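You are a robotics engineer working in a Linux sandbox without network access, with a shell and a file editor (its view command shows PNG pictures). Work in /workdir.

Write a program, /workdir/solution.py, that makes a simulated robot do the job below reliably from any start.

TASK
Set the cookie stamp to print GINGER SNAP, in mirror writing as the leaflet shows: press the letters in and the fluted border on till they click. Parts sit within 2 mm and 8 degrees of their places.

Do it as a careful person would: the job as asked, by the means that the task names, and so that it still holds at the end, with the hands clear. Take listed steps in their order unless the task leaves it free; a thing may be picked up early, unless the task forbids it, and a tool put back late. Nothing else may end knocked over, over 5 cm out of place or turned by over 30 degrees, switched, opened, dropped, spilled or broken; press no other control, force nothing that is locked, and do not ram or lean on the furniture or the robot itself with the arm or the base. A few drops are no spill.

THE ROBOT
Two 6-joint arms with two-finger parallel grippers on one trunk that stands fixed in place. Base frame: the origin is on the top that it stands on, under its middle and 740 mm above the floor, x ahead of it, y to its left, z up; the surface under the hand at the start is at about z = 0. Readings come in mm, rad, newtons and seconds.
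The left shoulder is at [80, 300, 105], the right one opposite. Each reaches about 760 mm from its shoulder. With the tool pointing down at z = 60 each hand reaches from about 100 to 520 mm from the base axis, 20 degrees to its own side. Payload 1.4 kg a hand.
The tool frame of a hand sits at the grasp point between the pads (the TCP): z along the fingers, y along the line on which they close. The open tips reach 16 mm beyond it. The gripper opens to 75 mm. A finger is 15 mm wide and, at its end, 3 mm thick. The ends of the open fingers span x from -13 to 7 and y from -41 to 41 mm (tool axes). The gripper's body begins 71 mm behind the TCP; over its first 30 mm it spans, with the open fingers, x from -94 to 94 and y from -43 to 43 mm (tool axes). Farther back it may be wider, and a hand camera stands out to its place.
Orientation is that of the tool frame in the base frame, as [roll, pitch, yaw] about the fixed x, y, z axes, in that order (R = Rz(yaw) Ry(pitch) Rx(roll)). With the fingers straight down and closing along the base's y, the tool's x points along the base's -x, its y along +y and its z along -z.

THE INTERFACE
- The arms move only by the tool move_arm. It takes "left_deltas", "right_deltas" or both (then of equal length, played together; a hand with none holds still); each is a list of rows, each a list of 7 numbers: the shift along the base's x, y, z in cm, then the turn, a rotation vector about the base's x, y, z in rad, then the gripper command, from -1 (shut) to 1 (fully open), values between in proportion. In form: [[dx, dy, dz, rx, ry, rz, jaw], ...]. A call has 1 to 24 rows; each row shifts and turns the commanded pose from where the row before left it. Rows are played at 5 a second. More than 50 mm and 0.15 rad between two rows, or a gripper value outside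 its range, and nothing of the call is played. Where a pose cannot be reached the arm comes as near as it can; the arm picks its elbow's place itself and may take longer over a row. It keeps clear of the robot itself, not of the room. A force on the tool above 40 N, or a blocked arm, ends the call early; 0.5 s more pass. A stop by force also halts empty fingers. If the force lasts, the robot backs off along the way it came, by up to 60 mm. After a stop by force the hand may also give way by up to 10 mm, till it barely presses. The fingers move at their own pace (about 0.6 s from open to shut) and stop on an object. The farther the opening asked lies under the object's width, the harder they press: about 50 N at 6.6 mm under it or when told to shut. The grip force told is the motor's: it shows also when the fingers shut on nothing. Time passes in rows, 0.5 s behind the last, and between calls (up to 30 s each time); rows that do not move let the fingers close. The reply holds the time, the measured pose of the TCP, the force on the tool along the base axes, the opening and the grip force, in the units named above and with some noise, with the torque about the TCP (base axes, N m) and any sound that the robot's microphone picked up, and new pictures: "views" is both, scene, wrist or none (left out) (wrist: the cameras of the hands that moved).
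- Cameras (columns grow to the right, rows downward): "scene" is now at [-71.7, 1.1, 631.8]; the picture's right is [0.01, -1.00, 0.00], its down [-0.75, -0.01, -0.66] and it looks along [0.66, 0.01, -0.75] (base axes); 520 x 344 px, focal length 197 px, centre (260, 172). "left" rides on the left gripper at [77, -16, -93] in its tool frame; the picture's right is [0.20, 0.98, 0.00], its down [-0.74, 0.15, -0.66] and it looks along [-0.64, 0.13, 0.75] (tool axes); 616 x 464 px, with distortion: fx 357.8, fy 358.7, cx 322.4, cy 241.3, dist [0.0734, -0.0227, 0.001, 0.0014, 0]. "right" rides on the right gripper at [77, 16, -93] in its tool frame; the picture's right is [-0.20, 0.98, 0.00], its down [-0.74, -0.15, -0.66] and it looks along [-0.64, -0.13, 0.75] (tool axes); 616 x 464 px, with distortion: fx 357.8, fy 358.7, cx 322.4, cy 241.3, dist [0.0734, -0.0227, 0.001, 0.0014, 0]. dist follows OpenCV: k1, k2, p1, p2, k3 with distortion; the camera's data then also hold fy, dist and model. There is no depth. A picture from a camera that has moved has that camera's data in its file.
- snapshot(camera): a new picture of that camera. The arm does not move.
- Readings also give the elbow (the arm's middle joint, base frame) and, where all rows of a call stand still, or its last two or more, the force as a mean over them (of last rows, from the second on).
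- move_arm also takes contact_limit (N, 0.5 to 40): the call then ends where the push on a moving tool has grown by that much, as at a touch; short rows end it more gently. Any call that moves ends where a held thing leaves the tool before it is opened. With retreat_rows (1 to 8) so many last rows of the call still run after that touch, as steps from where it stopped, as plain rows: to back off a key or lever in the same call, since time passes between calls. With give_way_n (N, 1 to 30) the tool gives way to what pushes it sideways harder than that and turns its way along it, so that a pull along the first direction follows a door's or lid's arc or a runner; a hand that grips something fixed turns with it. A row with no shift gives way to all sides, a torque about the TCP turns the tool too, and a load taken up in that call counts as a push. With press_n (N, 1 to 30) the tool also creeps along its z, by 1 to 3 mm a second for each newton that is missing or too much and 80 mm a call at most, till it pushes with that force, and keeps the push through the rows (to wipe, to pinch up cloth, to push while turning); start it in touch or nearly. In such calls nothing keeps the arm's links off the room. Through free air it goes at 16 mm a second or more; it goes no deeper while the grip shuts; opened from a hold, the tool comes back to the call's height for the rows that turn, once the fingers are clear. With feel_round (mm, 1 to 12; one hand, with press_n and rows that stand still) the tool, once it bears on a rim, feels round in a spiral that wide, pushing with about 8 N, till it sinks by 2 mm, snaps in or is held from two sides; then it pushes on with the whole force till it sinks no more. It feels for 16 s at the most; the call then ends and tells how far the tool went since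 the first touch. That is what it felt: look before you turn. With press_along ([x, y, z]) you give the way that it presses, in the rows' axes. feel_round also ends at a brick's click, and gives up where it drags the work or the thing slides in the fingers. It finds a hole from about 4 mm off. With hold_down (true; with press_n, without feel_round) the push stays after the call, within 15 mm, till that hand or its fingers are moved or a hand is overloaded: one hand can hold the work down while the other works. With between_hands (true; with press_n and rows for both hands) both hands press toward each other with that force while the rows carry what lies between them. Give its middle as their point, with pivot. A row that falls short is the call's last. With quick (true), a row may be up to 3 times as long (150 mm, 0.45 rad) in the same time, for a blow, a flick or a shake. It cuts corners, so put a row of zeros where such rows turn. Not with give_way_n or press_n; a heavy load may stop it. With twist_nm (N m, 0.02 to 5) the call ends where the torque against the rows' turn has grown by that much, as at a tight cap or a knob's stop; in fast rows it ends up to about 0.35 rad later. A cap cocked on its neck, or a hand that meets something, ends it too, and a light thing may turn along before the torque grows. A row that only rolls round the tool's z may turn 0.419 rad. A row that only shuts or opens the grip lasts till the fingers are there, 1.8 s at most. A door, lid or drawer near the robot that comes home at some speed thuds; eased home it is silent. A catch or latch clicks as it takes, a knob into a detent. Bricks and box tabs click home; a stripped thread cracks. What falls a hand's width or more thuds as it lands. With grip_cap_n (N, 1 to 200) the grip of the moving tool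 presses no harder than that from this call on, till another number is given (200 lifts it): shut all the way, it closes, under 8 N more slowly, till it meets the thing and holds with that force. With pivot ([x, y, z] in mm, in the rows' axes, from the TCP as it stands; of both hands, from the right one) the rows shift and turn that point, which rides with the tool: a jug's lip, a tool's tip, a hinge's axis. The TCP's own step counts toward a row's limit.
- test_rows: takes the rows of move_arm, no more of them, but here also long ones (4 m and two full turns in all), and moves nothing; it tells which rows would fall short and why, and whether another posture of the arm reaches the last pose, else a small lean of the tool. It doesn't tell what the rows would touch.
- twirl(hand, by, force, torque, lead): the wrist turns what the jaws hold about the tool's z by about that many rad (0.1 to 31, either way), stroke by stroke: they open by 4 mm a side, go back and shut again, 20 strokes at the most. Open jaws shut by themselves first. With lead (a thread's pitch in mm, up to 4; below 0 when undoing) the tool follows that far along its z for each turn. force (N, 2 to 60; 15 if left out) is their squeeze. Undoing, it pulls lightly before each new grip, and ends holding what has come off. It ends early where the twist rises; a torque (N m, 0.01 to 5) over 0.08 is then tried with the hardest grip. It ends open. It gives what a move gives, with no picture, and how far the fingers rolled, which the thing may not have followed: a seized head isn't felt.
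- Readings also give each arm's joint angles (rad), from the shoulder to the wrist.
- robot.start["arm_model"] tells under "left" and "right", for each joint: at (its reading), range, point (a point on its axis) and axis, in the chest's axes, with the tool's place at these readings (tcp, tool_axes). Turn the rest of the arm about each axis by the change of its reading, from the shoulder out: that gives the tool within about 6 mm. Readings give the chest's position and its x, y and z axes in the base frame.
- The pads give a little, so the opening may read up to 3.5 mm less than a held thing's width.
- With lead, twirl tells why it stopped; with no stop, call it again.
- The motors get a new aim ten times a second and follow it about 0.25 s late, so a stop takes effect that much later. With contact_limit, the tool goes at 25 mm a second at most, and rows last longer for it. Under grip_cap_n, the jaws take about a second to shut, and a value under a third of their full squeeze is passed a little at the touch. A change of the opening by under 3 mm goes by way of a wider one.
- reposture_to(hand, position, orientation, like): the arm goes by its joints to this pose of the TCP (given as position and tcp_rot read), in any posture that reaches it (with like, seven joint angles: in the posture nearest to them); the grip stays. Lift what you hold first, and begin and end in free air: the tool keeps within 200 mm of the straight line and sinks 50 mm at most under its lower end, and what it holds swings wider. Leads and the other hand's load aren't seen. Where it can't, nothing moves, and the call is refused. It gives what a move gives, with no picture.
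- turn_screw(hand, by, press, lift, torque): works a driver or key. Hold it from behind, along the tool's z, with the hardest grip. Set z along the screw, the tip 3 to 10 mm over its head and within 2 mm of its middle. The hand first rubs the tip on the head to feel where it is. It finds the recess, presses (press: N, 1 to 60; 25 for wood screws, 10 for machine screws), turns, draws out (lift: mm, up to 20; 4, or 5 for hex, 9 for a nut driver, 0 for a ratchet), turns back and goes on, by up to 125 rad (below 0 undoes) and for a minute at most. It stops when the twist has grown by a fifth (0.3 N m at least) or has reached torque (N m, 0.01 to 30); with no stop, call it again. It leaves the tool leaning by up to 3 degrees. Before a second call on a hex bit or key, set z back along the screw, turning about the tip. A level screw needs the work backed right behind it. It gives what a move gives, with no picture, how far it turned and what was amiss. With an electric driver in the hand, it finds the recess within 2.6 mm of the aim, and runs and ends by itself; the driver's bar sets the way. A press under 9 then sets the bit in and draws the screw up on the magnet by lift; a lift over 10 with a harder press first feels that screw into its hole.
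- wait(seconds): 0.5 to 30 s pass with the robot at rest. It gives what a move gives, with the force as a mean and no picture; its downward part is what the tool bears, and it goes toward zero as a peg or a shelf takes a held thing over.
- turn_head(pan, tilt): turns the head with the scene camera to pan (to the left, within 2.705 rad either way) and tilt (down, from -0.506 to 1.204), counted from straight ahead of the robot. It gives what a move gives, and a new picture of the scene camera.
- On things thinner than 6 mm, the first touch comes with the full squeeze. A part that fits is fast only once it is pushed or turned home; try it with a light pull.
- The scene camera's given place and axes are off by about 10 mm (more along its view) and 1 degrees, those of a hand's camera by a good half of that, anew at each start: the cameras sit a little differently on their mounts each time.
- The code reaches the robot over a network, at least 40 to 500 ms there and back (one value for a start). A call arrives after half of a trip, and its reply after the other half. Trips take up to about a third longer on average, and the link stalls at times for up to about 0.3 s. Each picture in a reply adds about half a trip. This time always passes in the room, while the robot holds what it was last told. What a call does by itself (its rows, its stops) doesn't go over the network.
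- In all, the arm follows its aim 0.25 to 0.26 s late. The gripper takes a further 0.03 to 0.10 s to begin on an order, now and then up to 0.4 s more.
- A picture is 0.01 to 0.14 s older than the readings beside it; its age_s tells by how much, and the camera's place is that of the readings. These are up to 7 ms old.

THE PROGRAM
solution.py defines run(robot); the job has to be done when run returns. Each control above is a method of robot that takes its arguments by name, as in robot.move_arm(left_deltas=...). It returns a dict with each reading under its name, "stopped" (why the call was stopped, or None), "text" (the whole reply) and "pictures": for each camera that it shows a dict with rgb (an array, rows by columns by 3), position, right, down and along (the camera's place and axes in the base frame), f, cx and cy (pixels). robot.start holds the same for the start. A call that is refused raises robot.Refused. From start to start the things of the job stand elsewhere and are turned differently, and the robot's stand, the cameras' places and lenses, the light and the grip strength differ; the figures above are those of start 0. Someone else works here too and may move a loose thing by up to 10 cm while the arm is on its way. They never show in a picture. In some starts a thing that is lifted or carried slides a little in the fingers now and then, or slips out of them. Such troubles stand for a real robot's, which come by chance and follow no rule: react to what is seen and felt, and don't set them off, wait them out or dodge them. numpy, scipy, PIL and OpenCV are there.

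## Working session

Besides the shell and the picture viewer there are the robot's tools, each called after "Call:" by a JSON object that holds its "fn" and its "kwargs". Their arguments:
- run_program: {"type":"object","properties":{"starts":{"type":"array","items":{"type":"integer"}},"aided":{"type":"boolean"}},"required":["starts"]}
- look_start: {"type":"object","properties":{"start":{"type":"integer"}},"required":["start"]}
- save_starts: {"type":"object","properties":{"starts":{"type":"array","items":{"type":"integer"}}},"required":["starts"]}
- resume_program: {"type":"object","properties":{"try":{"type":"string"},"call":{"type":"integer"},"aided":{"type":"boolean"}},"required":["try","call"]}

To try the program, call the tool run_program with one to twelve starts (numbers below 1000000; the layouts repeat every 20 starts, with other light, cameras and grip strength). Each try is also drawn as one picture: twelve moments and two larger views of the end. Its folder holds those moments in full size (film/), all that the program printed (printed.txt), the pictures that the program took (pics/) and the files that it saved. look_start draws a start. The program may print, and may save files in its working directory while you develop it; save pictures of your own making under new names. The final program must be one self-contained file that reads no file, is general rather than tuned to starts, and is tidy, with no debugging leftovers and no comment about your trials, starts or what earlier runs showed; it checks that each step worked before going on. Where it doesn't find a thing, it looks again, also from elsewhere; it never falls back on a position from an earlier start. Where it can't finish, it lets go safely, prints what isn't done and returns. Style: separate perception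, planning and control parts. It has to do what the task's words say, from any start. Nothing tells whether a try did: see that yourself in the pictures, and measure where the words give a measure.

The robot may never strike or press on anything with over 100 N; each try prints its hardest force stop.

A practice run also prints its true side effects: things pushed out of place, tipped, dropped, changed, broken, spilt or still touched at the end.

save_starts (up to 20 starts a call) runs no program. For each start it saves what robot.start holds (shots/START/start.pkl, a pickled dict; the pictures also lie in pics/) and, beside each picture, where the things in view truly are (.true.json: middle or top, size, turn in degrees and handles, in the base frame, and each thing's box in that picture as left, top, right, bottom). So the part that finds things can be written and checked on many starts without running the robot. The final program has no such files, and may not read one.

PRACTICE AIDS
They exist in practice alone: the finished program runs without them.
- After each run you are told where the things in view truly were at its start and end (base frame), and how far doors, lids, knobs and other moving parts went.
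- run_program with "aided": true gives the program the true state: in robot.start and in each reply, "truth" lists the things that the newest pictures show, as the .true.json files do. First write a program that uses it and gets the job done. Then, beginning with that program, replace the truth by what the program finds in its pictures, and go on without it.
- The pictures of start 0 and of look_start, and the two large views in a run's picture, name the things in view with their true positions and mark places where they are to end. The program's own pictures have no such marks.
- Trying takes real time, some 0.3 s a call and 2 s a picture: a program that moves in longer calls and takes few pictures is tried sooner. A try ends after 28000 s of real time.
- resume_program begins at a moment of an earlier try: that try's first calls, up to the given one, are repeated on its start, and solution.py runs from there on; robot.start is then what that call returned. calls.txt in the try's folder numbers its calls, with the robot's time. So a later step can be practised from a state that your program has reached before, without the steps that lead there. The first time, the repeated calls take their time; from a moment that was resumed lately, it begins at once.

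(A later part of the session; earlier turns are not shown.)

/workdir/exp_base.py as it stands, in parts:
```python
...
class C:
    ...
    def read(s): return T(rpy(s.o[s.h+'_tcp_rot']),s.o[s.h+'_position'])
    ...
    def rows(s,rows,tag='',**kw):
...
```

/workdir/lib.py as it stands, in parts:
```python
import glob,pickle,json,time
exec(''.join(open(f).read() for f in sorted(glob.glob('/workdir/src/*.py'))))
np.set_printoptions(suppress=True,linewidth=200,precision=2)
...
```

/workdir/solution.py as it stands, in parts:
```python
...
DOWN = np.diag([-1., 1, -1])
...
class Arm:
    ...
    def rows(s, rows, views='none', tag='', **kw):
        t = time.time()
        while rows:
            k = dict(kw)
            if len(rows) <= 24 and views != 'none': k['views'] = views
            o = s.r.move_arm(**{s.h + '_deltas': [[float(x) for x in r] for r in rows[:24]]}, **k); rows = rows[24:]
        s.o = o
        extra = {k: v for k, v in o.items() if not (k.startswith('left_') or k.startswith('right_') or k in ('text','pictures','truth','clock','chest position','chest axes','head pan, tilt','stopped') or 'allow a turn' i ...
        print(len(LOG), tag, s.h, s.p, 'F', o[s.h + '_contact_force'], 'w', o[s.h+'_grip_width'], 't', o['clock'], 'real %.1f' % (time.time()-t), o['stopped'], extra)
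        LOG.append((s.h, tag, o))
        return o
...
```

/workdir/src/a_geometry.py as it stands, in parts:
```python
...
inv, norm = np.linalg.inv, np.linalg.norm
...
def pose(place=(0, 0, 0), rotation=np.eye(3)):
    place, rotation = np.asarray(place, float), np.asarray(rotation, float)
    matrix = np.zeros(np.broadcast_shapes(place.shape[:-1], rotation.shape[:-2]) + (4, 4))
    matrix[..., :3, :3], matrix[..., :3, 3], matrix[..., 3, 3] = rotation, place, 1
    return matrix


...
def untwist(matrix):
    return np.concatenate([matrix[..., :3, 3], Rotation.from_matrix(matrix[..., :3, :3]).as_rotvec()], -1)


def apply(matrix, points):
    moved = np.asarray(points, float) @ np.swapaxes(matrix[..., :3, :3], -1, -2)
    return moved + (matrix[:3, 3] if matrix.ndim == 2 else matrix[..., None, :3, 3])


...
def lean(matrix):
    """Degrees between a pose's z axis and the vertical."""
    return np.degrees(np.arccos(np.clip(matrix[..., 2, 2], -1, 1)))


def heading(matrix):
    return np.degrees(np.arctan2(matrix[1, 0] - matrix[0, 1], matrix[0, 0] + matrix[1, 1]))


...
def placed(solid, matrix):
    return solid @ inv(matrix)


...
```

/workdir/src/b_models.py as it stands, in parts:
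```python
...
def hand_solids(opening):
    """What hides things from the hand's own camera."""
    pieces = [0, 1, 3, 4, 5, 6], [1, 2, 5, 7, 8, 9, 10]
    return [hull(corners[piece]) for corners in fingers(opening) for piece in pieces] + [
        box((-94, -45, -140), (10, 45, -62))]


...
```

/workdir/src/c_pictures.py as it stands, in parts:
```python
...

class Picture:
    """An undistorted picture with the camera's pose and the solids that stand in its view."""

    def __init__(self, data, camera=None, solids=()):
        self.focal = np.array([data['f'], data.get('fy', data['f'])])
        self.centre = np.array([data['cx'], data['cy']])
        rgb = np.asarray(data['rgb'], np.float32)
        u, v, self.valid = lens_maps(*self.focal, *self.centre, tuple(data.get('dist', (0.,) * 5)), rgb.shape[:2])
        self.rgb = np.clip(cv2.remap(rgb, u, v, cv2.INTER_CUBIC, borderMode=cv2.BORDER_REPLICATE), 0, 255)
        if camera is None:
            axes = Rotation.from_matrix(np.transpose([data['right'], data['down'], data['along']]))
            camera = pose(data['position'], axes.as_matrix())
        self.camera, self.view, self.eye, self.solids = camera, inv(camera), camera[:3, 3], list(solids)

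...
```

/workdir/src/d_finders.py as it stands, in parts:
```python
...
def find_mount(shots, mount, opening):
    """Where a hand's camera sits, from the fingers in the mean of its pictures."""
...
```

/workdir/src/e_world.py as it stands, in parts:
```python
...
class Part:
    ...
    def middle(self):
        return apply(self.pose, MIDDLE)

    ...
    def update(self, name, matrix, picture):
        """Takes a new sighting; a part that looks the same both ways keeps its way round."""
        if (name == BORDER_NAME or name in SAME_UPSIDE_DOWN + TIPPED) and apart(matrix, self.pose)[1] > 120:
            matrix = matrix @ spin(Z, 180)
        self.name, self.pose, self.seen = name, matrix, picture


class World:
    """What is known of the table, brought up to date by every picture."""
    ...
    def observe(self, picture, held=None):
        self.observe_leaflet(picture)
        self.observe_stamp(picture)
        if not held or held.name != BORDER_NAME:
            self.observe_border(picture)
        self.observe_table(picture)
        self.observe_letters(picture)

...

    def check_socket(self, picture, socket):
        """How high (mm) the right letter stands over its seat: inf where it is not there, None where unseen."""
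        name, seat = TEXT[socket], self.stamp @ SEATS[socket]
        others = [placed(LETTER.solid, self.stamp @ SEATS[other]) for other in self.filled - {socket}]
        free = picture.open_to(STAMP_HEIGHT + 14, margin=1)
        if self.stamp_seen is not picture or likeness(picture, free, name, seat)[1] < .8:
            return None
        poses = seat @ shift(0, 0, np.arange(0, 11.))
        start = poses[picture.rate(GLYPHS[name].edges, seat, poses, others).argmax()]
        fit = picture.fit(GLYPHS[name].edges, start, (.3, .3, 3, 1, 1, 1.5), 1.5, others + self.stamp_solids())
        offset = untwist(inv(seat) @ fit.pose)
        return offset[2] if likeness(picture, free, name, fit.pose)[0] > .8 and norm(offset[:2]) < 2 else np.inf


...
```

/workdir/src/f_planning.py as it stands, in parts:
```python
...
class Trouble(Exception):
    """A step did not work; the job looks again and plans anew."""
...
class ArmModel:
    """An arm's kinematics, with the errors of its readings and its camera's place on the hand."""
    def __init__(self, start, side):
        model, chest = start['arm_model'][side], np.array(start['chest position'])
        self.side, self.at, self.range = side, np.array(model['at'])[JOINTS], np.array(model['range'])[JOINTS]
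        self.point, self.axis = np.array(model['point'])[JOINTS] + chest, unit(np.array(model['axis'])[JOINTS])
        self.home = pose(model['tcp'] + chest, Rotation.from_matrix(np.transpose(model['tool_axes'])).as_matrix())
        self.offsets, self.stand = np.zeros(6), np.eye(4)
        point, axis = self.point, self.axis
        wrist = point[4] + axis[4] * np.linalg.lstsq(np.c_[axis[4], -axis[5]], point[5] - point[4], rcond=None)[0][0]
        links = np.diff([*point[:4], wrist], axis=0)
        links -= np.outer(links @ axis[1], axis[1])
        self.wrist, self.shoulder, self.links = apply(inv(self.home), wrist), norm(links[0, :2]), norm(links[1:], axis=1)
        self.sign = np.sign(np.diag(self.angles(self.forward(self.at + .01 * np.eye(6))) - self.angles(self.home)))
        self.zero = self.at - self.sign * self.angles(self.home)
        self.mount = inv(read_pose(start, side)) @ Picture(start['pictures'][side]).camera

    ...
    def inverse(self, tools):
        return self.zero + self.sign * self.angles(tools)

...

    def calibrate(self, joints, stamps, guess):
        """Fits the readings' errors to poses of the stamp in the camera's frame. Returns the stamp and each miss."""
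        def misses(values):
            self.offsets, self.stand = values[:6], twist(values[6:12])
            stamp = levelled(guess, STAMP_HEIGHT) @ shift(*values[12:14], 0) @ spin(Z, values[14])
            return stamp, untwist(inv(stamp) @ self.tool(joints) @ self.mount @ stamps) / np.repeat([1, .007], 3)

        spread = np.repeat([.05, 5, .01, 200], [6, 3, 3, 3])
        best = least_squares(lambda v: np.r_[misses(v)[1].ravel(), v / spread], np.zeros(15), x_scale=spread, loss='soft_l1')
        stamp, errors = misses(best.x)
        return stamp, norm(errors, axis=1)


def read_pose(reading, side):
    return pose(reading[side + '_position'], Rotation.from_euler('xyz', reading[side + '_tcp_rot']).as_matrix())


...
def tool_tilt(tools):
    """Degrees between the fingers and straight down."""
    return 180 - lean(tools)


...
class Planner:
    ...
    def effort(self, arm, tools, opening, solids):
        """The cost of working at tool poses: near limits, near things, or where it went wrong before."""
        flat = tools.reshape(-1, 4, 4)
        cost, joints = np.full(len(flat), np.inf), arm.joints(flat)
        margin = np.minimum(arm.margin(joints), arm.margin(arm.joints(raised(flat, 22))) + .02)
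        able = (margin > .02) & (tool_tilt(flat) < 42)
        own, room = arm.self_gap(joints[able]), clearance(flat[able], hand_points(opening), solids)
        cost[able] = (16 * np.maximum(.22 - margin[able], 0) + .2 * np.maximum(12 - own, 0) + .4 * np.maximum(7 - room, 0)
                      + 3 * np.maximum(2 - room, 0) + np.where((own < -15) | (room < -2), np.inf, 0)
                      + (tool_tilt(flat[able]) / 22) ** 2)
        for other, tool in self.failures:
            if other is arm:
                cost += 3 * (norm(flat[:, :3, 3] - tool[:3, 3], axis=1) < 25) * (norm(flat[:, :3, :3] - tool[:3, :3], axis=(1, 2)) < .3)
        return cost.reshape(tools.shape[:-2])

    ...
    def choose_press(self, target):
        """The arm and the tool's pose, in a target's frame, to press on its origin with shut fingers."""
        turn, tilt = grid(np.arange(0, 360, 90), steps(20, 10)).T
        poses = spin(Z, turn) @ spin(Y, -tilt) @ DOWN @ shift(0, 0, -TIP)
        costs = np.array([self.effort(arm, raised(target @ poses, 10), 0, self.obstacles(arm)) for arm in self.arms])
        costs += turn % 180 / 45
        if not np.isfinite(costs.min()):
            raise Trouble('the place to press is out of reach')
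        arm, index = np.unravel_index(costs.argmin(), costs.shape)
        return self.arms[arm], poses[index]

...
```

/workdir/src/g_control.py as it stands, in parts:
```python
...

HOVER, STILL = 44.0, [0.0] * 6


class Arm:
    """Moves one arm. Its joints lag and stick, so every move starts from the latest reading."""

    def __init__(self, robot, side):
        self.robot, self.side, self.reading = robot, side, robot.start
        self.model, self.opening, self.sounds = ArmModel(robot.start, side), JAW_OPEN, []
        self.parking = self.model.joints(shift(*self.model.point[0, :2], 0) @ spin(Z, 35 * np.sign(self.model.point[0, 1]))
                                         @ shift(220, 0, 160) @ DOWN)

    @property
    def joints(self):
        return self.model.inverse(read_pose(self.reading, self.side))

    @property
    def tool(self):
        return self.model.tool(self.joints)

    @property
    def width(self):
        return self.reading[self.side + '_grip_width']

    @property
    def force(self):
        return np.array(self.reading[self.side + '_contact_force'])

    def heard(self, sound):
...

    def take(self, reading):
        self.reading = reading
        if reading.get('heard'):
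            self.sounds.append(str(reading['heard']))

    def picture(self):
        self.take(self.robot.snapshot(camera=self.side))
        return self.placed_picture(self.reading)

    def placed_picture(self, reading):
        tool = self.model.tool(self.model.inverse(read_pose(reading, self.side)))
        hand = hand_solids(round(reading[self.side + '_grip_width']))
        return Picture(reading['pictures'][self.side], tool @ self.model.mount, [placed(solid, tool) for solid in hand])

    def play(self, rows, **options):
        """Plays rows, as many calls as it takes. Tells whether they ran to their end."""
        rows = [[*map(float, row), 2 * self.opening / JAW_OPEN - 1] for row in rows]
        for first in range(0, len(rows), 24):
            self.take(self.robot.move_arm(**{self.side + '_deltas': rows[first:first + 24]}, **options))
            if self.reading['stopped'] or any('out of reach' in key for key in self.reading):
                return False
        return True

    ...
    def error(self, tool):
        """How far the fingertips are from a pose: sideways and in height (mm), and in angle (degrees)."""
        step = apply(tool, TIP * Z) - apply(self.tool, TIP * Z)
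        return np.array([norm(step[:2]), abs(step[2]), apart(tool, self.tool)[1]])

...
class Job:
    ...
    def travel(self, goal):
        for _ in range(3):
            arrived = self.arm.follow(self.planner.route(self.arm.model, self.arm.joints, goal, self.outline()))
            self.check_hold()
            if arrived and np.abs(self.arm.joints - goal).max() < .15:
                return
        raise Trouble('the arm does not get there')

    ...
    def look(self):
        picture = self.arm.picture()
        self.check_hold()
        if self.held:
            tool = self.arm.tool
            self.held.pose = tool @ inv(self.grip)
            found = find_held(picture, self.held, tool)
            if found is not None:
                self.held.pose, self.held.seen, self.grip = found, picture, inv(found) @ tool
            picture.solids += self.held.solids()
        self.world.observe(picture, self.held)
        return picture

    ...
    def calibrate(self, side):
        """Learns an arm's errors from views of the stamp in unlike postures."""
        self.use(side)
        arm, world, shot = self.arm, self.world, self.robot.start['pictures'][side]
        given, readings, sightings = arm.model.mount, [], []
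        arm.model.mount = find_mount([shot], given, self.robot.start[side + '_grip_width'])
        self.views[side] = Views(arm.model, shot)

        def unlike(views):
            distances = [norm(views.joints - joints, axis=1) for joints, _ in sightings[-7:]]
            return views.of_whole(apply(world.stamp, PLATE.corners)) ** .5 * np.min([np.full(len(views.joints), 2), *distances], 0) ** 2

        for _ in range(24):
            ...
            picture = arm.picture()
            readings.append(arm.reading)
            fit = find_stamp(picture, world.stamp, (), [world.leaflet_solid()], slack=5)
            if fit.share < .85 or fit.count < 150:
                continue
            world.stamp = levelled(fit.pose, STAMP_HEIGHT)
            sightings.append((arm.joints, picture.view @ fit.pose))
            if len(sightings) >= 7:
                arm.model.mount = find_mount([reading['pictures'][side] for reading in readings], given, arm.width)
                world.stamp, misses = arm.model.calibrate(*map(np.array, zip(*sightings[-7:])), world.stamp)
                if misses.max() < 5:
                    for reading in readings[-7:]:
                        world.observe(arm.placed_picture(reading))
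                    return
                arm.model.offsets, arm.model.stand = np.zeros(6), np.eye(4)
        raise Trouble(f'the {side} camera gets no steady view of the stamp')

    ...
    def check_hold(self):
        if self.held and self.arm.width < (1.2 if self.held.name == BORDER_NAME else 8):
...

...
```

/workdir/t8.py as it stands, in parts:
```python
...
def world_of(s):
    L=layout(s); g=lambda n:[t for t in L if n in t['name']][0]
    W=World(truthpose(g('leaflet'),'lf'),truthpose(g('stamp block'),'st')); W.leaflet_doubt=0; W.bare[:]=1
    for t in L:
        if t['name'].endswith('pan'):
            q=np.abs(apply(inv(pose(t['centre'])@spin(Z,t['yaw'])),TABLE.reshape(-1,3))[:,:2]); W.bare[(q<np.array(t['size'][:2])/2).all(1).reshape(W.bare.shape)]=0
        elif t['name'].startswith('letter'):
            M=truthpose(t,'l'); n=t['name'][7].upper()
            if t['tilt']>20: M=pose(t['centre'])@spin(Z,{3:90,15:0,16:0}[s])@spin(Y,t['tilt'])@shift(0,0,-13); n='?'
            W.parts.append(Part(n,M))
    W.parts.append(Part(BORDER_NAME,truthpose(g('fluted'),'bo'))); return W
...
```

```bash
cd /workdir && cat > devwrap.py <<'EOF'


# ---- dev wrapper ----
import time as _time, pickle as _pickle, traceback as _tb, functools as _ft, sys as _sys
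np.set_printoptions(suppress=True, linewidth=220, precision=1)
_S = {'depth': 0, 'call': 0, 'clock': 0., 'truth': [], 'file': None, 'job': None, 'last': None}
def _log(*a):
    print('%4d %5.0f' % (_S['call'], _S['clock']), '  ' * _S['depth'], *a, file=_S['file'], flush=True)
def _p(m):
    return '(%.1f,%.1f,%.1f h%.0f l%.0f)' % (*m[:3, 3], heading(m), lean(m))
def _t(m):
    return '(%.1f,%.1f,%.1f tilt%.0f)' % (*apply(m, TIP * Z), tool_tilt(m))
def _f(v):
    if isinstance(v, Part): return v.name + _p(v.pose)
    if isinstance(v, Pick): return 'Pick %.1f %s %s %s' % (v.cost, v.arm and v.arm.side, _f(v.part), v.grip is not None and _t(v.part.pose @ v.grip))
    if isinstance(v, Put): return 'Put %.1f %s %s' % (v.cost, v.pose is not None and _p(v.pose), v.seat is not None and _p(v.seat))
    if isinstance(v, Fit): return 'Fit %.2f %d %s' % (v.share, v.count, v.pose is not None and _p(v.pose))
    if isinstance(v, np.ndarray): return _p(v) if v.shape == (4, 4) else (str(v) if v.size < 9 else 'arr')
    if isinstance(v, (tuple, list)): return '[' + ' '.join(_f(x) for x in v[:8]) + ']'
    if isinstance(v, (float, np.floating)): return '%.2f' % v
    if isinstance(v, (str, int, bool, np.bool_, np.integer, type(None))): return str(v)
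    return '.'
def _trace(owner, name, enter=True, args=True):
    fn = getattr(owner, name) if isinstance(owner, type) else owner[name]
    @_ft.wraps(fn)
    def wrapped(*a, **k):
        text = name + ' ' + (' '.join(s for s in map(_f, a) if s != '.') if args else '')
        if enter: _log(text)
        _S['depth'] += enter
        try: r = fn(*a, **k)
        finally: _S['depth'] -= enter
        if not enter: _log(text, '->', _f(r))
        elif _f(r) not in ('None', '.'): _log('<-', name, _f(r))
        return r
    setattr(owner, name, wrapped) if isinstance(owner, type) else owner.__setitem__(name, wrapped)
for _n in 'survey calibrate view_stamp pick_up put_down insert press secure_letter secure_border install finish let_go go_to_view'.split():
    _trace(Job, _n)
for _n in 'choose_pick choose_put'.split(): _trace(Planner, _n, False, False)
_trace(World, 'check_socket', False); _trace(World, 'forget', False); _trace(ArmModel, 'calibrate', False, False); _trace(Job, 'offset', False, False)
for _n in 'find_tipped find_stamp'.split(): _trace(globals(), _n, False, False)
def _trouble(self, *a):
    _log('TROUBLE', *a); print(_S['call'], 'TROUBLE', *a)
Trouble.__init__ = _trouble
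_settle = Arm.settle
def _settled(self, tool, *a, **k):
    c = _S['call']; r = _settle(self, tool, *a, **k); _log('settle', _t(tool), 'err', self.error(tool), 'n', _S['call'] - c, r); return r
Arm.settle = _settled
def _true(name, m):
    if name == 'stamp': key, c = 'stamp block', apply(m, [0, 0, -17])
    elif name == BORDER_NAME: key, c = 'fluted', apply(m, [0, 0, 14])
    else: key, c = 'letter ' + ('' if name == '?' else name.lower() + ' block'), apply(m, [0, 0, 13])
    ts = [t for t in _S['truth'] if key in t['name'] and 'pan' not in t['name']]
    if not ts: return ''
    d = min((c - t['centre'] for t in ts), key=norm)
    return '' if norm(d) < 15 else '!!%.0f' % norm(d)
_observe = World.observe
def _observed(self, picture, held=None):
    t = _time.process_time()
    state = dict(call=picture.call, side=picture.side, camera=picture.camera, solids=picture.solids, leaflet=self.leaflet, stamp=self.stamp, filled=set(self.filled),
                 parts=[(p.name, p.pose) for p in self.parts], held=held and (held.name, held.pose), tool=_S['job'].arm.tool, truth=_S['truth'], grip=_S['job'].grip)
    _pickle.dump(state, _S['dump']); _S['dump'].flush()
    _observe(self, picture, held)
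    _log('SEE#%d' % picture.call, 'st' + _p(self.stamp) + _true('stamp', self.stamp) if self.stamp_seen is picture else 'nostamp',
         ' '.join(p.name[:2] + '(%.0f,%.0f)' % tuple(p.middle[:2]) + _true(p.name, p.pose) for p in self.parts if p.seen is picture), '| known', ''.join(p.name[0] for p in self.parts),
         '| held %s %s grip%s' % (_f(held), held.seen is picture, untwist(inv(DOWN) @ _S['job'].grip) * np.repeat([1, 57.3], 3)) if held else '', '%.1fs' % (_time.process_time() - t))
World.observe = _observed
_placed = Arm.placed_picture
def _placed2(self, reading):
    p = _placed(self, reading); p.call, p.side = reading['_call'], self.side; return p
Arm.placed_picture = _placed2
class _Spy:
    def __init__(s, robot): s.robot, s.start, s.Refused = robot, robot.start, robot.Refused
    def __getattr__(s, name):
        def call(**k):
            r = getattr(s.robot, name)(**k); _S['call'] += 1; r['_call'] = _S['call']
            _S['clock'] = r.get('clock', _S['clock'])
            if r.get('truth'): _S['truth'] = r['truth']
            _pickle.dump((name, k, {a: b for a, b in r.items() if a not in ('pictures', 'truth')}), _S['replies']); _S['replies'].flush()
            odd = [str(r[x]) for x in ('stopped', 'heard') if r.get(x)] + [x for x in r if 'out of reach' in x]
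            if odd or 'press_n' in k:
                h = [x[:-7] for x in k if x.endswith('_deltas')]
                _log('**', name, odd, *[(r[x + '_position'], r[x + '_contact_force'], r[x + '_grip_width']) for x in h], r['text'][:150].replace('\n', ' ') if 'press_n' in k else '')
            return r
        return call
_run, _init = run, Job.__init__
def _init2(self, robot): _S['job'] = self; _init(self, robot)
Job.__init__ = _init2
def run(robot):
    _S.update(file=open('log.txt', 'w'), dump=open('looks.pkl', 'wb'), replies=open('replies.pkl', 'wb'))
    _pickle.dump({a: b for a, b in robot.start.items() if a != 'pictures'}, _S['replies'])
    try: _run(_Spy(robot))
    except Exception: _log(_tb.format_exc()); print(_tb.format_exc()[-900:])
    print('calls', _S['call'], 'clock', _S['clock'], 'cpu %.0f' % _time.process_time())
EOF
cat > build.sh <<'EOF'
#!/bin/bash
cd /workdir
if [ "$1" = final ]; then cat src/*.py > solution.py; else cat src/*.py devwrap.py > solution.py; fi
python -m py_compile solution.py && wc -l solution.py
EOF
chmod +x build.sh
sed -i 's/np.where((own < -15) | (room < -2), np.inf, 0)/np.where((own < -38) | (room < -2), np.inf, 0)/' src/f_planning.py
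python t8.py 8; ./build.sh; tail -c 300 src/a_geometry.py | cat -A | tail -4
```

```text
8 G:l15/3 I:r5/2 N:l10/2 G:r30/23>l10/2 E:l5/10>l5/2 R:- S:l10/2 N:r15/2 A:l5/2 P:r5/3 bo:r10/2 1s
1825 solution.py
    crossing = (margin - solid[:, 3]) / np.where(slope == 0, 1e-9, slope)$
    return np.where(slope < 0, crossing, 0).max(-1) < np.where(slope < 0, 1, np.minimum(crossing, 1)).min(-1)$
$
$
```

Call:
{"fn": "run_program", "kwargs": {"starts": [0,1], "aided": true}}

```text
start 0: the program ran to its end; ended at 9 s after 5 calls; force stops 0; side effects: none; picture: runs/013_start0/film.png
truly, at the start (base frame, mm): cookie stamp block middle [395.0, 90.0, 17.0], turned -90.0 degrees; letter g block middle [367.0, 236.0, 13.0], turned -83.0 degrees; letter i block middle [318.0, -293.0, 17.0], turned 42.0 degrees; letter n block middle [482.0, 233.0, 13.0], turned -96.0 degrees; letter g block middle [512.0, -5.0, 13.0], turned 21.0 degrees; letter e block middle [307.0, 190.0, 13.0], turned 29.0 degrees; letter r block middle [325.0, -142.0, 17.0], turned -141.0 degrees; letter s block middle [462.0, 373.0, 17.0], turned 142.0 degrees; letter n block middle [217.0, -187.0, 17.0], turned 14.0 degrees; letter a block middle [516.0, 43.0, 13.0], turned 37.0 degrees; letter p block middle [539.0, 348.0, 13.0], turned -19.0 degrees; fluted border middle [400.0, -175.0, 18.0], turned -77.0 degrees; letter pan middle [365.0, 385.0, 6.0], turned -90.0 degrees; border pan middle [337.0, -190.0, 6.0], turned -81.0 degrees; cookie stamp leaflet middle [658.0, 173.0, 133.0], turned -89.0 degrees
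truly, at the end (base frame, mm): cookie stamp block middle [395.0, 90.0, 17.0], turned -90.0 degrees; letter g block middle [367.0, 236.0, 13.0], turned -83.0 degrees; letter i block middle [318.0, -293.0, 17.0], turned 42.0 degrees; letter n block middle [482.0, 233.0, 13.0], turned -96.0 degrees; letter g block middle [512.0, -5.0, 13.0], turned 21.0 degrees; letter e block middle [307.0, 190.0, 13.0], turned 29.0 degrees; letter r block middle [325.0, -142.0, 17.0], turned -141.0 degrees; letter s block middle [462.0, 373.0, 17.0], turned 142.0 degrees; letter n block middle [217.0, -187.0, 17.0], turned 14.0 degrees; letter a block middle [516.0, 43.0, 13.0], turned 37.0 degrees; letter p block middle [539.0, 348.0, 13.0], turned -19.0 degrees; fluted border middle [400.0, -175.0, 18.0], turned -77.0 degrees; letter pan middle [365.0, 385.0, 6.0], turned -90.0 degrees; cookie stamp leaflet middle [658.0, 173.0, 133.0], turned -89.0 degrees; border pan middle [337.0, -190.0, 6.0], turned -81.0 degrees
e(side)
    ~~~~~~~~~~~~~~^^^^^^
  File "solution.py", line 1762, in wrapped
    try: r = fn(*a, **k)
             ~~^^^^^^^^^
  File "solution.py", line 1450, in calibrate
    picture = arm.picture()
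  File "solution.py", line 1259, in picture
    return self.placed_picture(self.reading)
           ~~~~~~~~~~~~~~~~~~~^^^^^^^^^^^^^^
  File "solution.py", line 1801, in _placed2
    p = _placed(self, reading); p.call, p.side = reading['_call'], self.side; return p
  File "solution.py", line 1262, in placed_picture
    tool = self.model.tool(self.model.inverse(read_pose(reading, self.side)))
                                              ~~~~~~~~~^^^^^^^^^^^^^^^^^^^^
  File "solution.py", line 950, in read_pose
    return pose(reading[side + '_position'], Rotation.from_euler('xyz', reading[side + '_tcp_rot']).as_matrix())
                ~~~~~~~^^^^^^^^^^^^^^^^^^^^
KeyError: 'left_position'

calls 5 clock 8.5 cpu 1

start 1: the program ran to its end; ended at 9 s after 5 calls; force stops 0; side effects: none; picture: runs/013_start1/film.png
truly, at the start (base frame, mm): cookie stamp block middle [345.0, 40.0, 17.0], turned -90.0 degrees; letter g block middle [299.0, 172.0, 13.0], turned 89.0 degrees; letter i block middle [466.0, -9.0, 13.0], turned -100.0 degrees; letter n block middle [390.0, 395.0, 17.0], turned -140.0 degrees; letter g block middle [170.0, -74.0, 13.0], turned -111.0 degrees; letter e block middle [230.0, 179.0, 13.0], turned -12.0 degrees; letter r block middle [343.0, -364.0, 17.0], turned -50.0 degrees; letter s block middle [352.0, 288.0, 17.0], turned -68.0 degrees; letter n block middle [431.0, -62.0, 13.0], turned -39.0 degrees; letter a block middle [394.0, 206.0, 13.0], turned -86.0 degrees; letter p block middle [394.0, 434.0, 17.0], turned -173.0 degrees; fluted border middle [398.0, -264.0, 18.0], turned -87.0 degrees; border pan middle [333.0, -267.0, 6.0], turned -91.0 degrees; letter pan middle [300.0, 376.0, 6.0], turned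 -94.0 degrees; cookie stamp leaflet middle [603.0, 54.0, 133.0], turned -90.0 degrees
truly, at the end (base frame, mm): cookie stamp block middle [345.0, 40.0, 17.0], turned -90.0 degrees; letter g block middle [299.0, 172.0, 13.0], turned 89.0 degrees; letter i block middle [466.0, -9.0, 13.0], turned -100.0 degrees; letter n block middle [390.0, 395.0, 17.0], turned -140.0 degrees; letter g block middle [170.0, -74.0, 13.0], turned -111.0 degrees; letter e block middle [230.0, 179.0, 13.0], turned -12.0 degrees; letter r block middle [343.0, -364.0, 17.0], turned -50.0 degrees; letter s block middle [352.0, 288.0, 17.0], turned -68.0 degrees; letter n block middle [431.0, -62.0, 13.0], turned -39.0 degrees; letter a block middle [394.0, 206.0, 13.0], turned -86.0 degrees; letter p block middle [394.0, 434.0, 17.0], turned -173.0 degrees; fluted border middle [398.0, -264.0, 18.0], turned -87.0 degrees; border pan middle [333.0, -267.0, 6.0], turned -91.0 degrees; cookie stamp leaflet middle [603.0, 54.0, 133.0], turned -90.0 degrees; letter pan middle [300.0, 376.0, 6.0], turned -94.0 degrees
e(side)
    ~~~~~~~~~~~~~~^^^^^^
  File "solution.py", line 1762, in wrapped
    try: r = fn(*a, **k)
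             ~~^^^^^^^^^
  File "solution.py", line 1450, in calibrate
    picture = arm.picture()
  File "solution.py", line 1259, in picture
    return self.placed_picture(self.reading)
           ~~~~~~~~~~~~~~~~~~~^^^^^^^^^^^^^^
  File "solution.py", line 1801, in _placed2
    p = _placed(self, reading); p.call, p.side = reading['_call'], self.side; return p
  File "solution.py", line 1262, in placed_picture
    tool = self.model.tool(self.model.inverse(read_pose(reading, self.side)))
                                              ~~~~~~~~~^^^^^^^^^^^^^^^^^^^^
  File "solution.py", line 950, in read_pose
    return pose(reading[side + '_position'], Rotation.from_euler('xyz', reading[side + '_tcp_rot']).as_matrix())
                ~~~~~~~^^^^^^^^^^^^^^^^^^^^
KeyError: 'left_position'

calls 5 clock 8.4 cpu 1
```

```bash
cd /workdir && cat > rp.py <<'EOF'
import pickle
def load(f):
    out=[]
    with open(f,'rb') as h:
        while True:
            try: out.append(pickle.load(h))
            except EOFError: return out
EOF
ls runs/013_start0 runs/013_start0/pics; python -c "
from rp import *
R=load('runs/013_start0/replies.pkl')
for n,k,r in R[1:]: print(n,list(r)[:30]); 
print(R[-1][2]['text'][:600]); print(R[-2][2]['text'][:900])"; cat runs/013_start0/log.txt | head; cat runs/013_start0/calls.txt
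```

```text
runs/013_start0:
calls.txt
film
film.png
log.txt
looks.pkl
pics
printed.txt
replies.pkl
solution.py

runs/013_start0/pics:
000_left.json
000_left.png
000_right.json
000_right.png
000_scene.json
000_scene.png
003_scene.json
003_scene.png
005_left.json
005_left.png
move_arm ['stopped', 'text', 'clock', 'left_position', 'left_tcp_rot', 'left_contact_force', 'left_ft_torque', 'left_grip_width', 'left_gripper_force', 'left_joint angles', 'left_elbow', 'right_position', 'right_tcp_rot', 'right_contact_force', 'right_ft_torque', 'right_grip_width', 'right_gripper_force', 'right_joint angles', 'right_elbow', "left joints allow a turn about the tool's z of", 'chest position', 'chest axes', 'head pan, tilt', '_call']
move_arm ['stopped', 'text', 'clock', 'left_position', 'left_tcp_rot', 'left_contact_force', 'left_ft_torque', 'left_grip_width', 'left_gripper_force', 'left_joint angles', 'left_elbow', 'right_position', 'right_tcp_rot', 'right_contact_force', 'right_ft_torque', 'right_grip_width', 'right_gripper_force', 'right_joint angles', 'right_elbow', "right joints allow a turn about the tool's z of", 'chest position', 'chest axes', 'head pan, tilt', '_call']
turn_head ['stopped', 'text', 'clock', 'left_position', 'left_tcp_rot', 'left_contact_force', 'left_ft_torque', 'left_grip_width', 'left_gripper_force', 'left_joint angles', 'left_elbow', 'right_position', 'right_tcp_rot', 'right_contact_force', 'right_ft_torque', 'right_grip_width', 'right_gripper_force', 'right_joint angles', 'right_elbow', 'chest position', 'chest axes', 'head pan, tilt', '_call']
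move_arm ['stopped', 'text', 'clock', 'left_position', 'left_tcp_rot', 'left_contact_force', 'left_ft_torque', 'left_grip_width', 'left_gripper_force', 'left_joint angles', 'left_elbow', 'right_position', 'right_tcp_rot', 'right_contact_force', 'right_ft_torque', 'right_grip_width', 'right_gripper_force', 'right_joint angles', 'right_elbow', "left joints allow a turn about the tool's z of", 'chest position', 'chest axes', 'head pan, tilt', '_call']
snapshot ['stopped', 'text', 'taken', '_call']
taken
clock: 8.5
left_position: [368.2, 126.8, 115.2]
left_tcp_rot: [-2.929, -0.719, -2.124]
left_contact_force: [-2.3, 0.7, 0.1]
left_ft_torque: [0.06, 0.0, -0.03]
left_grip_width: 75.0
left_gripper_force: 0.0
left_joint angles: [0.101, 0.387, 0.0, 1.693, 1.185, 0.834, 1.148]
left_elbow: [180.7, 287.1, 348.0]
right_position: [241.3, -426.8, 159.6]
right_tcp_rot: [-3.138, -0.004, 2.527]
right_contact_force: [0.9, -0.6, 1.0]
right_ft_torque: [-0.02, 0.02, -0.01]
right_grip_width: 75.3
right_gripper_force: 0.0
right_joint angles: [-0.609, -0.017, 0.0, 1.705, 1.456, 1.574, 0.005]
right_elbow: [75.3, -307.9, 367.6]
left joints allow a turn about the tool's z of: [3.316, -0.873]
chest position: [-0.0, -0.0, 105.0]
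chest axes: [[1.0, 0.0, 0.0], [0.0, 1.0, 0.0], [0.0, 0.0, 1.0]]
head pan, tilt: [0.0, 0.899]
   0     0  survey 
   3     5  calibrate left
   3     5    go_to_view 
   4     8    <- go_to_view True
   5     8  Traceback (most recent call last):
  File "solution.py", line 1823, in run
    try: _run(_Spy(robot))
         ~~~~^^^^^^^^^^^^^
  File "solution.py", line 1726, in run
    step()
1 2.0 s move_arm
2 4.1 s move_arm
3 5.2 s turn_head
4 8.5 s move_arm
5 8.7 s snapshot
```

```bash
cd /workdir && python - <<'EOF'
import re
def sub(f,a,b,n=1):
    s=open(f).read(); assert s.count(a)>=1,(f,a); assert n==0 or s.count(a)==n,(f,a,s.count(a)); open(f,'w').write(s.replace(a,b))
sub('src/c_pictures.py','''        if camera is None:
            axes = Rotation.from_matrix(np.transpose([data['right'], data['down'], data['along']]))
            camera = pose(data['position'], axes.as_matrix())
''','''        camera = camera_pose(data) if camera is None else camera
''')
sub('src/c_pictures.py','''class Picture:
''','''def camera_pose(data):
    axes = Rotation.from_matrix(np.transpose([data['right'], data['down'], data['along']]))
    return pose(data['position'], axes.as_matrix())


class Picture:
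''')
sub('src/f_planning.py',"self.mount = inv(read_pose(start, side)) @ Picture(start['pictures'][side]).camera","self.mount = self.given_mount = inv(read_pose(start, side)) @ camera_pose(start['pictures'][side])")
g='src/g_control.py'
sub(g,'''HOVER, STILL = 44.0, [0.0] * 6
''','''HOVER, STILL = 44.0, [0.0] * 6
Shot = namedtuple('Shot', 'data joints width')
''')
sub(g,'''        self.robot, self.side, self.reading = robot, side, robot.start
        self.model, self.opening, self.sounds = ArmModel(robot.start, side), JAW_OPEN, []
''','''        self.robot, self.side = robot, side
        self.model, self.opening, self.sounds = ArmModel(robot.start, side), JAW_OPEN, []
        self.take(robot.start)
''')
sub(g,'''    @property
    def joints(self):
        return self.model.inverse(read_pose(self.reading, self.side))

''','')
sub(g,'''    @property
    def width(self):
        return self.reading[self.side + '_grip_width']

    @property
    def force(self):
        return np.array(self.reading[self.side + '_contact_force'])

''','')
s=open(g).read(); a=s.index("    def take(self, reading):"); b=s.index("    def play(self")
s=s[:a]+'''    def take(self, reply):
        self.joints = self.model.inverse(read_pose(reply, self.side))
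        self.width, self.force = reply[self.side + '_grip_width'], np.array(reply[self.side + '_contact_force'])
        self.sounds += [str(reply['heard'])] if reply.get('heard') else []

    def snapshot(self):
        data = self.robot.snapshot(camera=self.side)['pictures'][self.side]
        self.joints = self.model.inverse(camera_pose(data) @ inv(self.model.given_mount))
        return Shot(data, self.joints, self.width)

    def picture(self, shot):
        tool = self.model.tool(shot.joints)
        return Picture(shot.data, tool @ self.model.mount, [placed(solid, tool) for solid in hand_solids(round(shot.width))])

'''+s[b:]
open(g,'w').write(s)
sub(g,'''            self.take(self.robot.move_arm(**{self.side + '_deltas': rows[first:first + 24]}, **options))
            if self.reading['stopped'] or any('out of reach' in key for key in self.reading):
''','''            reply = self.robot.move_arm(**{self.side + '_deltas': rows[first:first + 24]}, **options)
            self.take(reply)
            if reply['stopped'] or any('out of reach' in key for key in reply):
''')
sub(g,'''        picture = self.arm.picture()
        self.check_hold()
''','''        self.check_hold()
        picture = self.arm.picture(self.arm.snapshot())
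''')
sub(g,"given, readings, sightings = arm.model.mount, [], []","given, shots, sightings = arm.model.given_mount, [], []")
sub(g,'''            picture = arm.picture()
            readings.append(arm.reading)
''','''            shots.append(arm.snapshot())
            picture = arm.picture(shots[-1])
''')
sub(g,"find_mount([reading['pictures'][side] for reading in readings], given, arm.width)","find_mount([shot.data for shot in shots], given, arm.width)")
sub(g,'''                    for reading in readings[-7:]:
                        world.observe(arm.placed_picture(reading))
''','''                    for shot in shots[-7:]:
                        world.observe(arm.picture(shot))
''')
sub('devwrap.py','''_placed = Arm.placed_picture
def _placed2(self, reading):
    p = _placed(self, reading); p.call, p.side = reading['_call'], self.side; return p
Arm.placed_picture = _placed2''','''_placed = Arm.picture
def _placed2(self, shot):
    p = _placed(self, shot); p.call, p.side = shot.data['_call'], self.side; return p
Arm.picture = _placed2''')
sub('devwrap.py',"""            _S['clock'] =""","""            for d in (r.get('pictures') or {}).values(): d['_call'] = _S['call']
            _S['clock'] =""")
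EOF
cat > ed.py <<'EOF'
def sub(f,a,b,n=1):
    s=open(f).read(); assert s.count(a)>=1,(f,a); assert n==0 or s.count(a)==n,(f,a,s.count(a)); open(f,'w').write(s.replace(a,b))
def between(f,a,b,new):
    s=open(f).read(); assert s.count(a)==1,(a,s.count(a)); i=s.index(a); j=s.index(b,i+len(a)) if b else len(s); open(f,'w').write(s[:i]+new+s[j:])
A,B,C,D,E,F,G=['/workdir/src/'+x+'.py' for x in 'a_geometry b_models c_pictures d_finders e_world f_planning g_control'.split()]
EOF
./build.sh
```

```text
1820 solution.py
```

Call:
{"fn": "run_program", "kwargs": {"starts": [0], "aided": true}}

```text
start 0: the program ran to its end; ended at 1843 s after 1276 calls; force stops 0; side effects: none; picture: runs/014_start0/film.png
truly, at the start (base frame, mm): cookie stamp block middle [395.0, 90.0, 17.0], turned -90.0 degrees; letter g block middle [367.0, 236.0, 13.0], turned -83.0 degrees; letter i block middle [318.0, -293.0, 17.0], turned 42.0 degrees; letter n block middle [482.0, 233.0, 13.0], turned -96.0 degrees; letter g block middle [512.0, -5.0, 13.0], turned 21.0 degrees; letter e block middle [307.0, 190.0, 13.0], turned 29.0 degrees; letter r block middle [325.0, -142.0, 17.0], turned -141.0 degrees; letter s block middle [462.0, 373.0, 17.0], turned 142.0 degrees; letter n block middle [217.0, -187.0, 17.0], turned 14.0 degrees; letter a block middle [516.0, 43.0, 13.0], turned 37.0 degrees; letter p block middle [539.0, 348.0, 13.0], turned -19.0 degrees; fluted border middle [400.0, -175.0, 18.0], turned -77.0 degrees; letter pan middle [365.0, 385.0, 6.0], turned -90.0 degrees; border pan middle [337.0, -190.0, 6.0], turned -81.0 degrees; cookie stamp leaflet middle [658.0, 173.0, 133.0], turned -89.0 degrees
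truly, at the end (base frame, mm): cookie stamp block middle [395.0, 90.0, 17.0], turned -90.0 degrees; letter g block middle [414.0, 40.0, 37.0], turned -90.0 degrees; letter i block middle [414.0, 60.0, 37.0], turned -90.0 degrees; letter n block middle [414.0, 80.0, 37.0], turned -90.0 degrees; letter g block middle [414.0, 100.0, 37.0], turned -90.0 degrees; letter e block middle [414.0, 120.0, 37.0], turned -90.0 degrees; letter r block middle [414.0, 140.0, 37.0], turned -90.0 degrees; letter s block middle [376.0, 60.0, 37.0], turned 91.0 degrees; letter n block middle [376.0, 80.0, 37.0], turned -90.0 degrees; letter a block middle [376.0, 100.0, 37.0], turned -90.0 degrees; letter p block middle [376.0, 120.0, 37.0], turned -90.0 degrees; fluted border middle [395.0, 90.0, 36.0], turned 90.0 degrees; letter pan middle [365.0, 385.0, 6.0], turned -90.0 degrees; border pan middle [337.0, -190.0, 6.0], turned -81.0 degrees
truly, parts that move: second window handle turns from 0 (shut) to 90 (open) degrees: 0 at the start, 0 to 0 on the way, 0 at the end
104 TROUBLE the fingers do not get round it
107 TROUBLE it is not where it was
115 TROUBLE out of reach
118 TROUBLE it lies otherwise than thought
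207 TROUBLE the stamp or the part has moved
217 TROUBLE it is not where it was
273 TROUBLE it is not where it was
278 TROUBLE it lies otherwise than thought
281 TROUBLE it is not where it was
288 TROUBLE it lies otherwise than thought
356 TROUBLE it is not where it was
359 TROUBLE it lies otherwise than thought
361 TROUBLE it is not where it was
363 TROUBLE it lies otherwise than thought
365 TROUBLE it lies otherwise than thought
367 TROUBLE it lies otherwise than thought
369 TROUBLE it is not where it was
373 TROUBLE it is not where it was
380 TROUBLE out of reach
383 TROUBLE it lies otherwise than thought
411 TROUBLE out of reach
414 TROUBLE it lies otherwise than thought
417 TROUBLE it is not where it was
422 TROUBLE it is not where it was
482 TROUBLE it does not go in
509 TROUBLE it does not go in
576 TROUBLE it does not go in
643 TROUBLE the stamp is hidden
687 TROUBLE the stamp or the part has moved
726 TROUBLE the stamp is hidden
746 TROUBLE the stamp is hidden
768 TROUBLE the hand does not come to rest over the seat
771 TROUBLE the stamp or the part has moved
785 TROUBLE the stamp is hidden
1029 TROUBLE it lies otherwise than thought
1049 TROUBLE the stamp is hidden
1058 TROUBLE the stamp is hidden
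1066 TROUBLE the stamp is hidden
1078 TROUBLE the stamp is hidden
1110 TROUBLE the hand does not come to rest over the seat
1128 TROUBLE the hand does not come to rest over the seat
1199 TROUBLE the place to press is hidden
1202 TROUBLE it lies otherwise than thought
1208 TROUBLE the fingers do not get round it
The stamp is set to GINGER SNAP.
calls 1276 clock 1842.9 cpu 281
```

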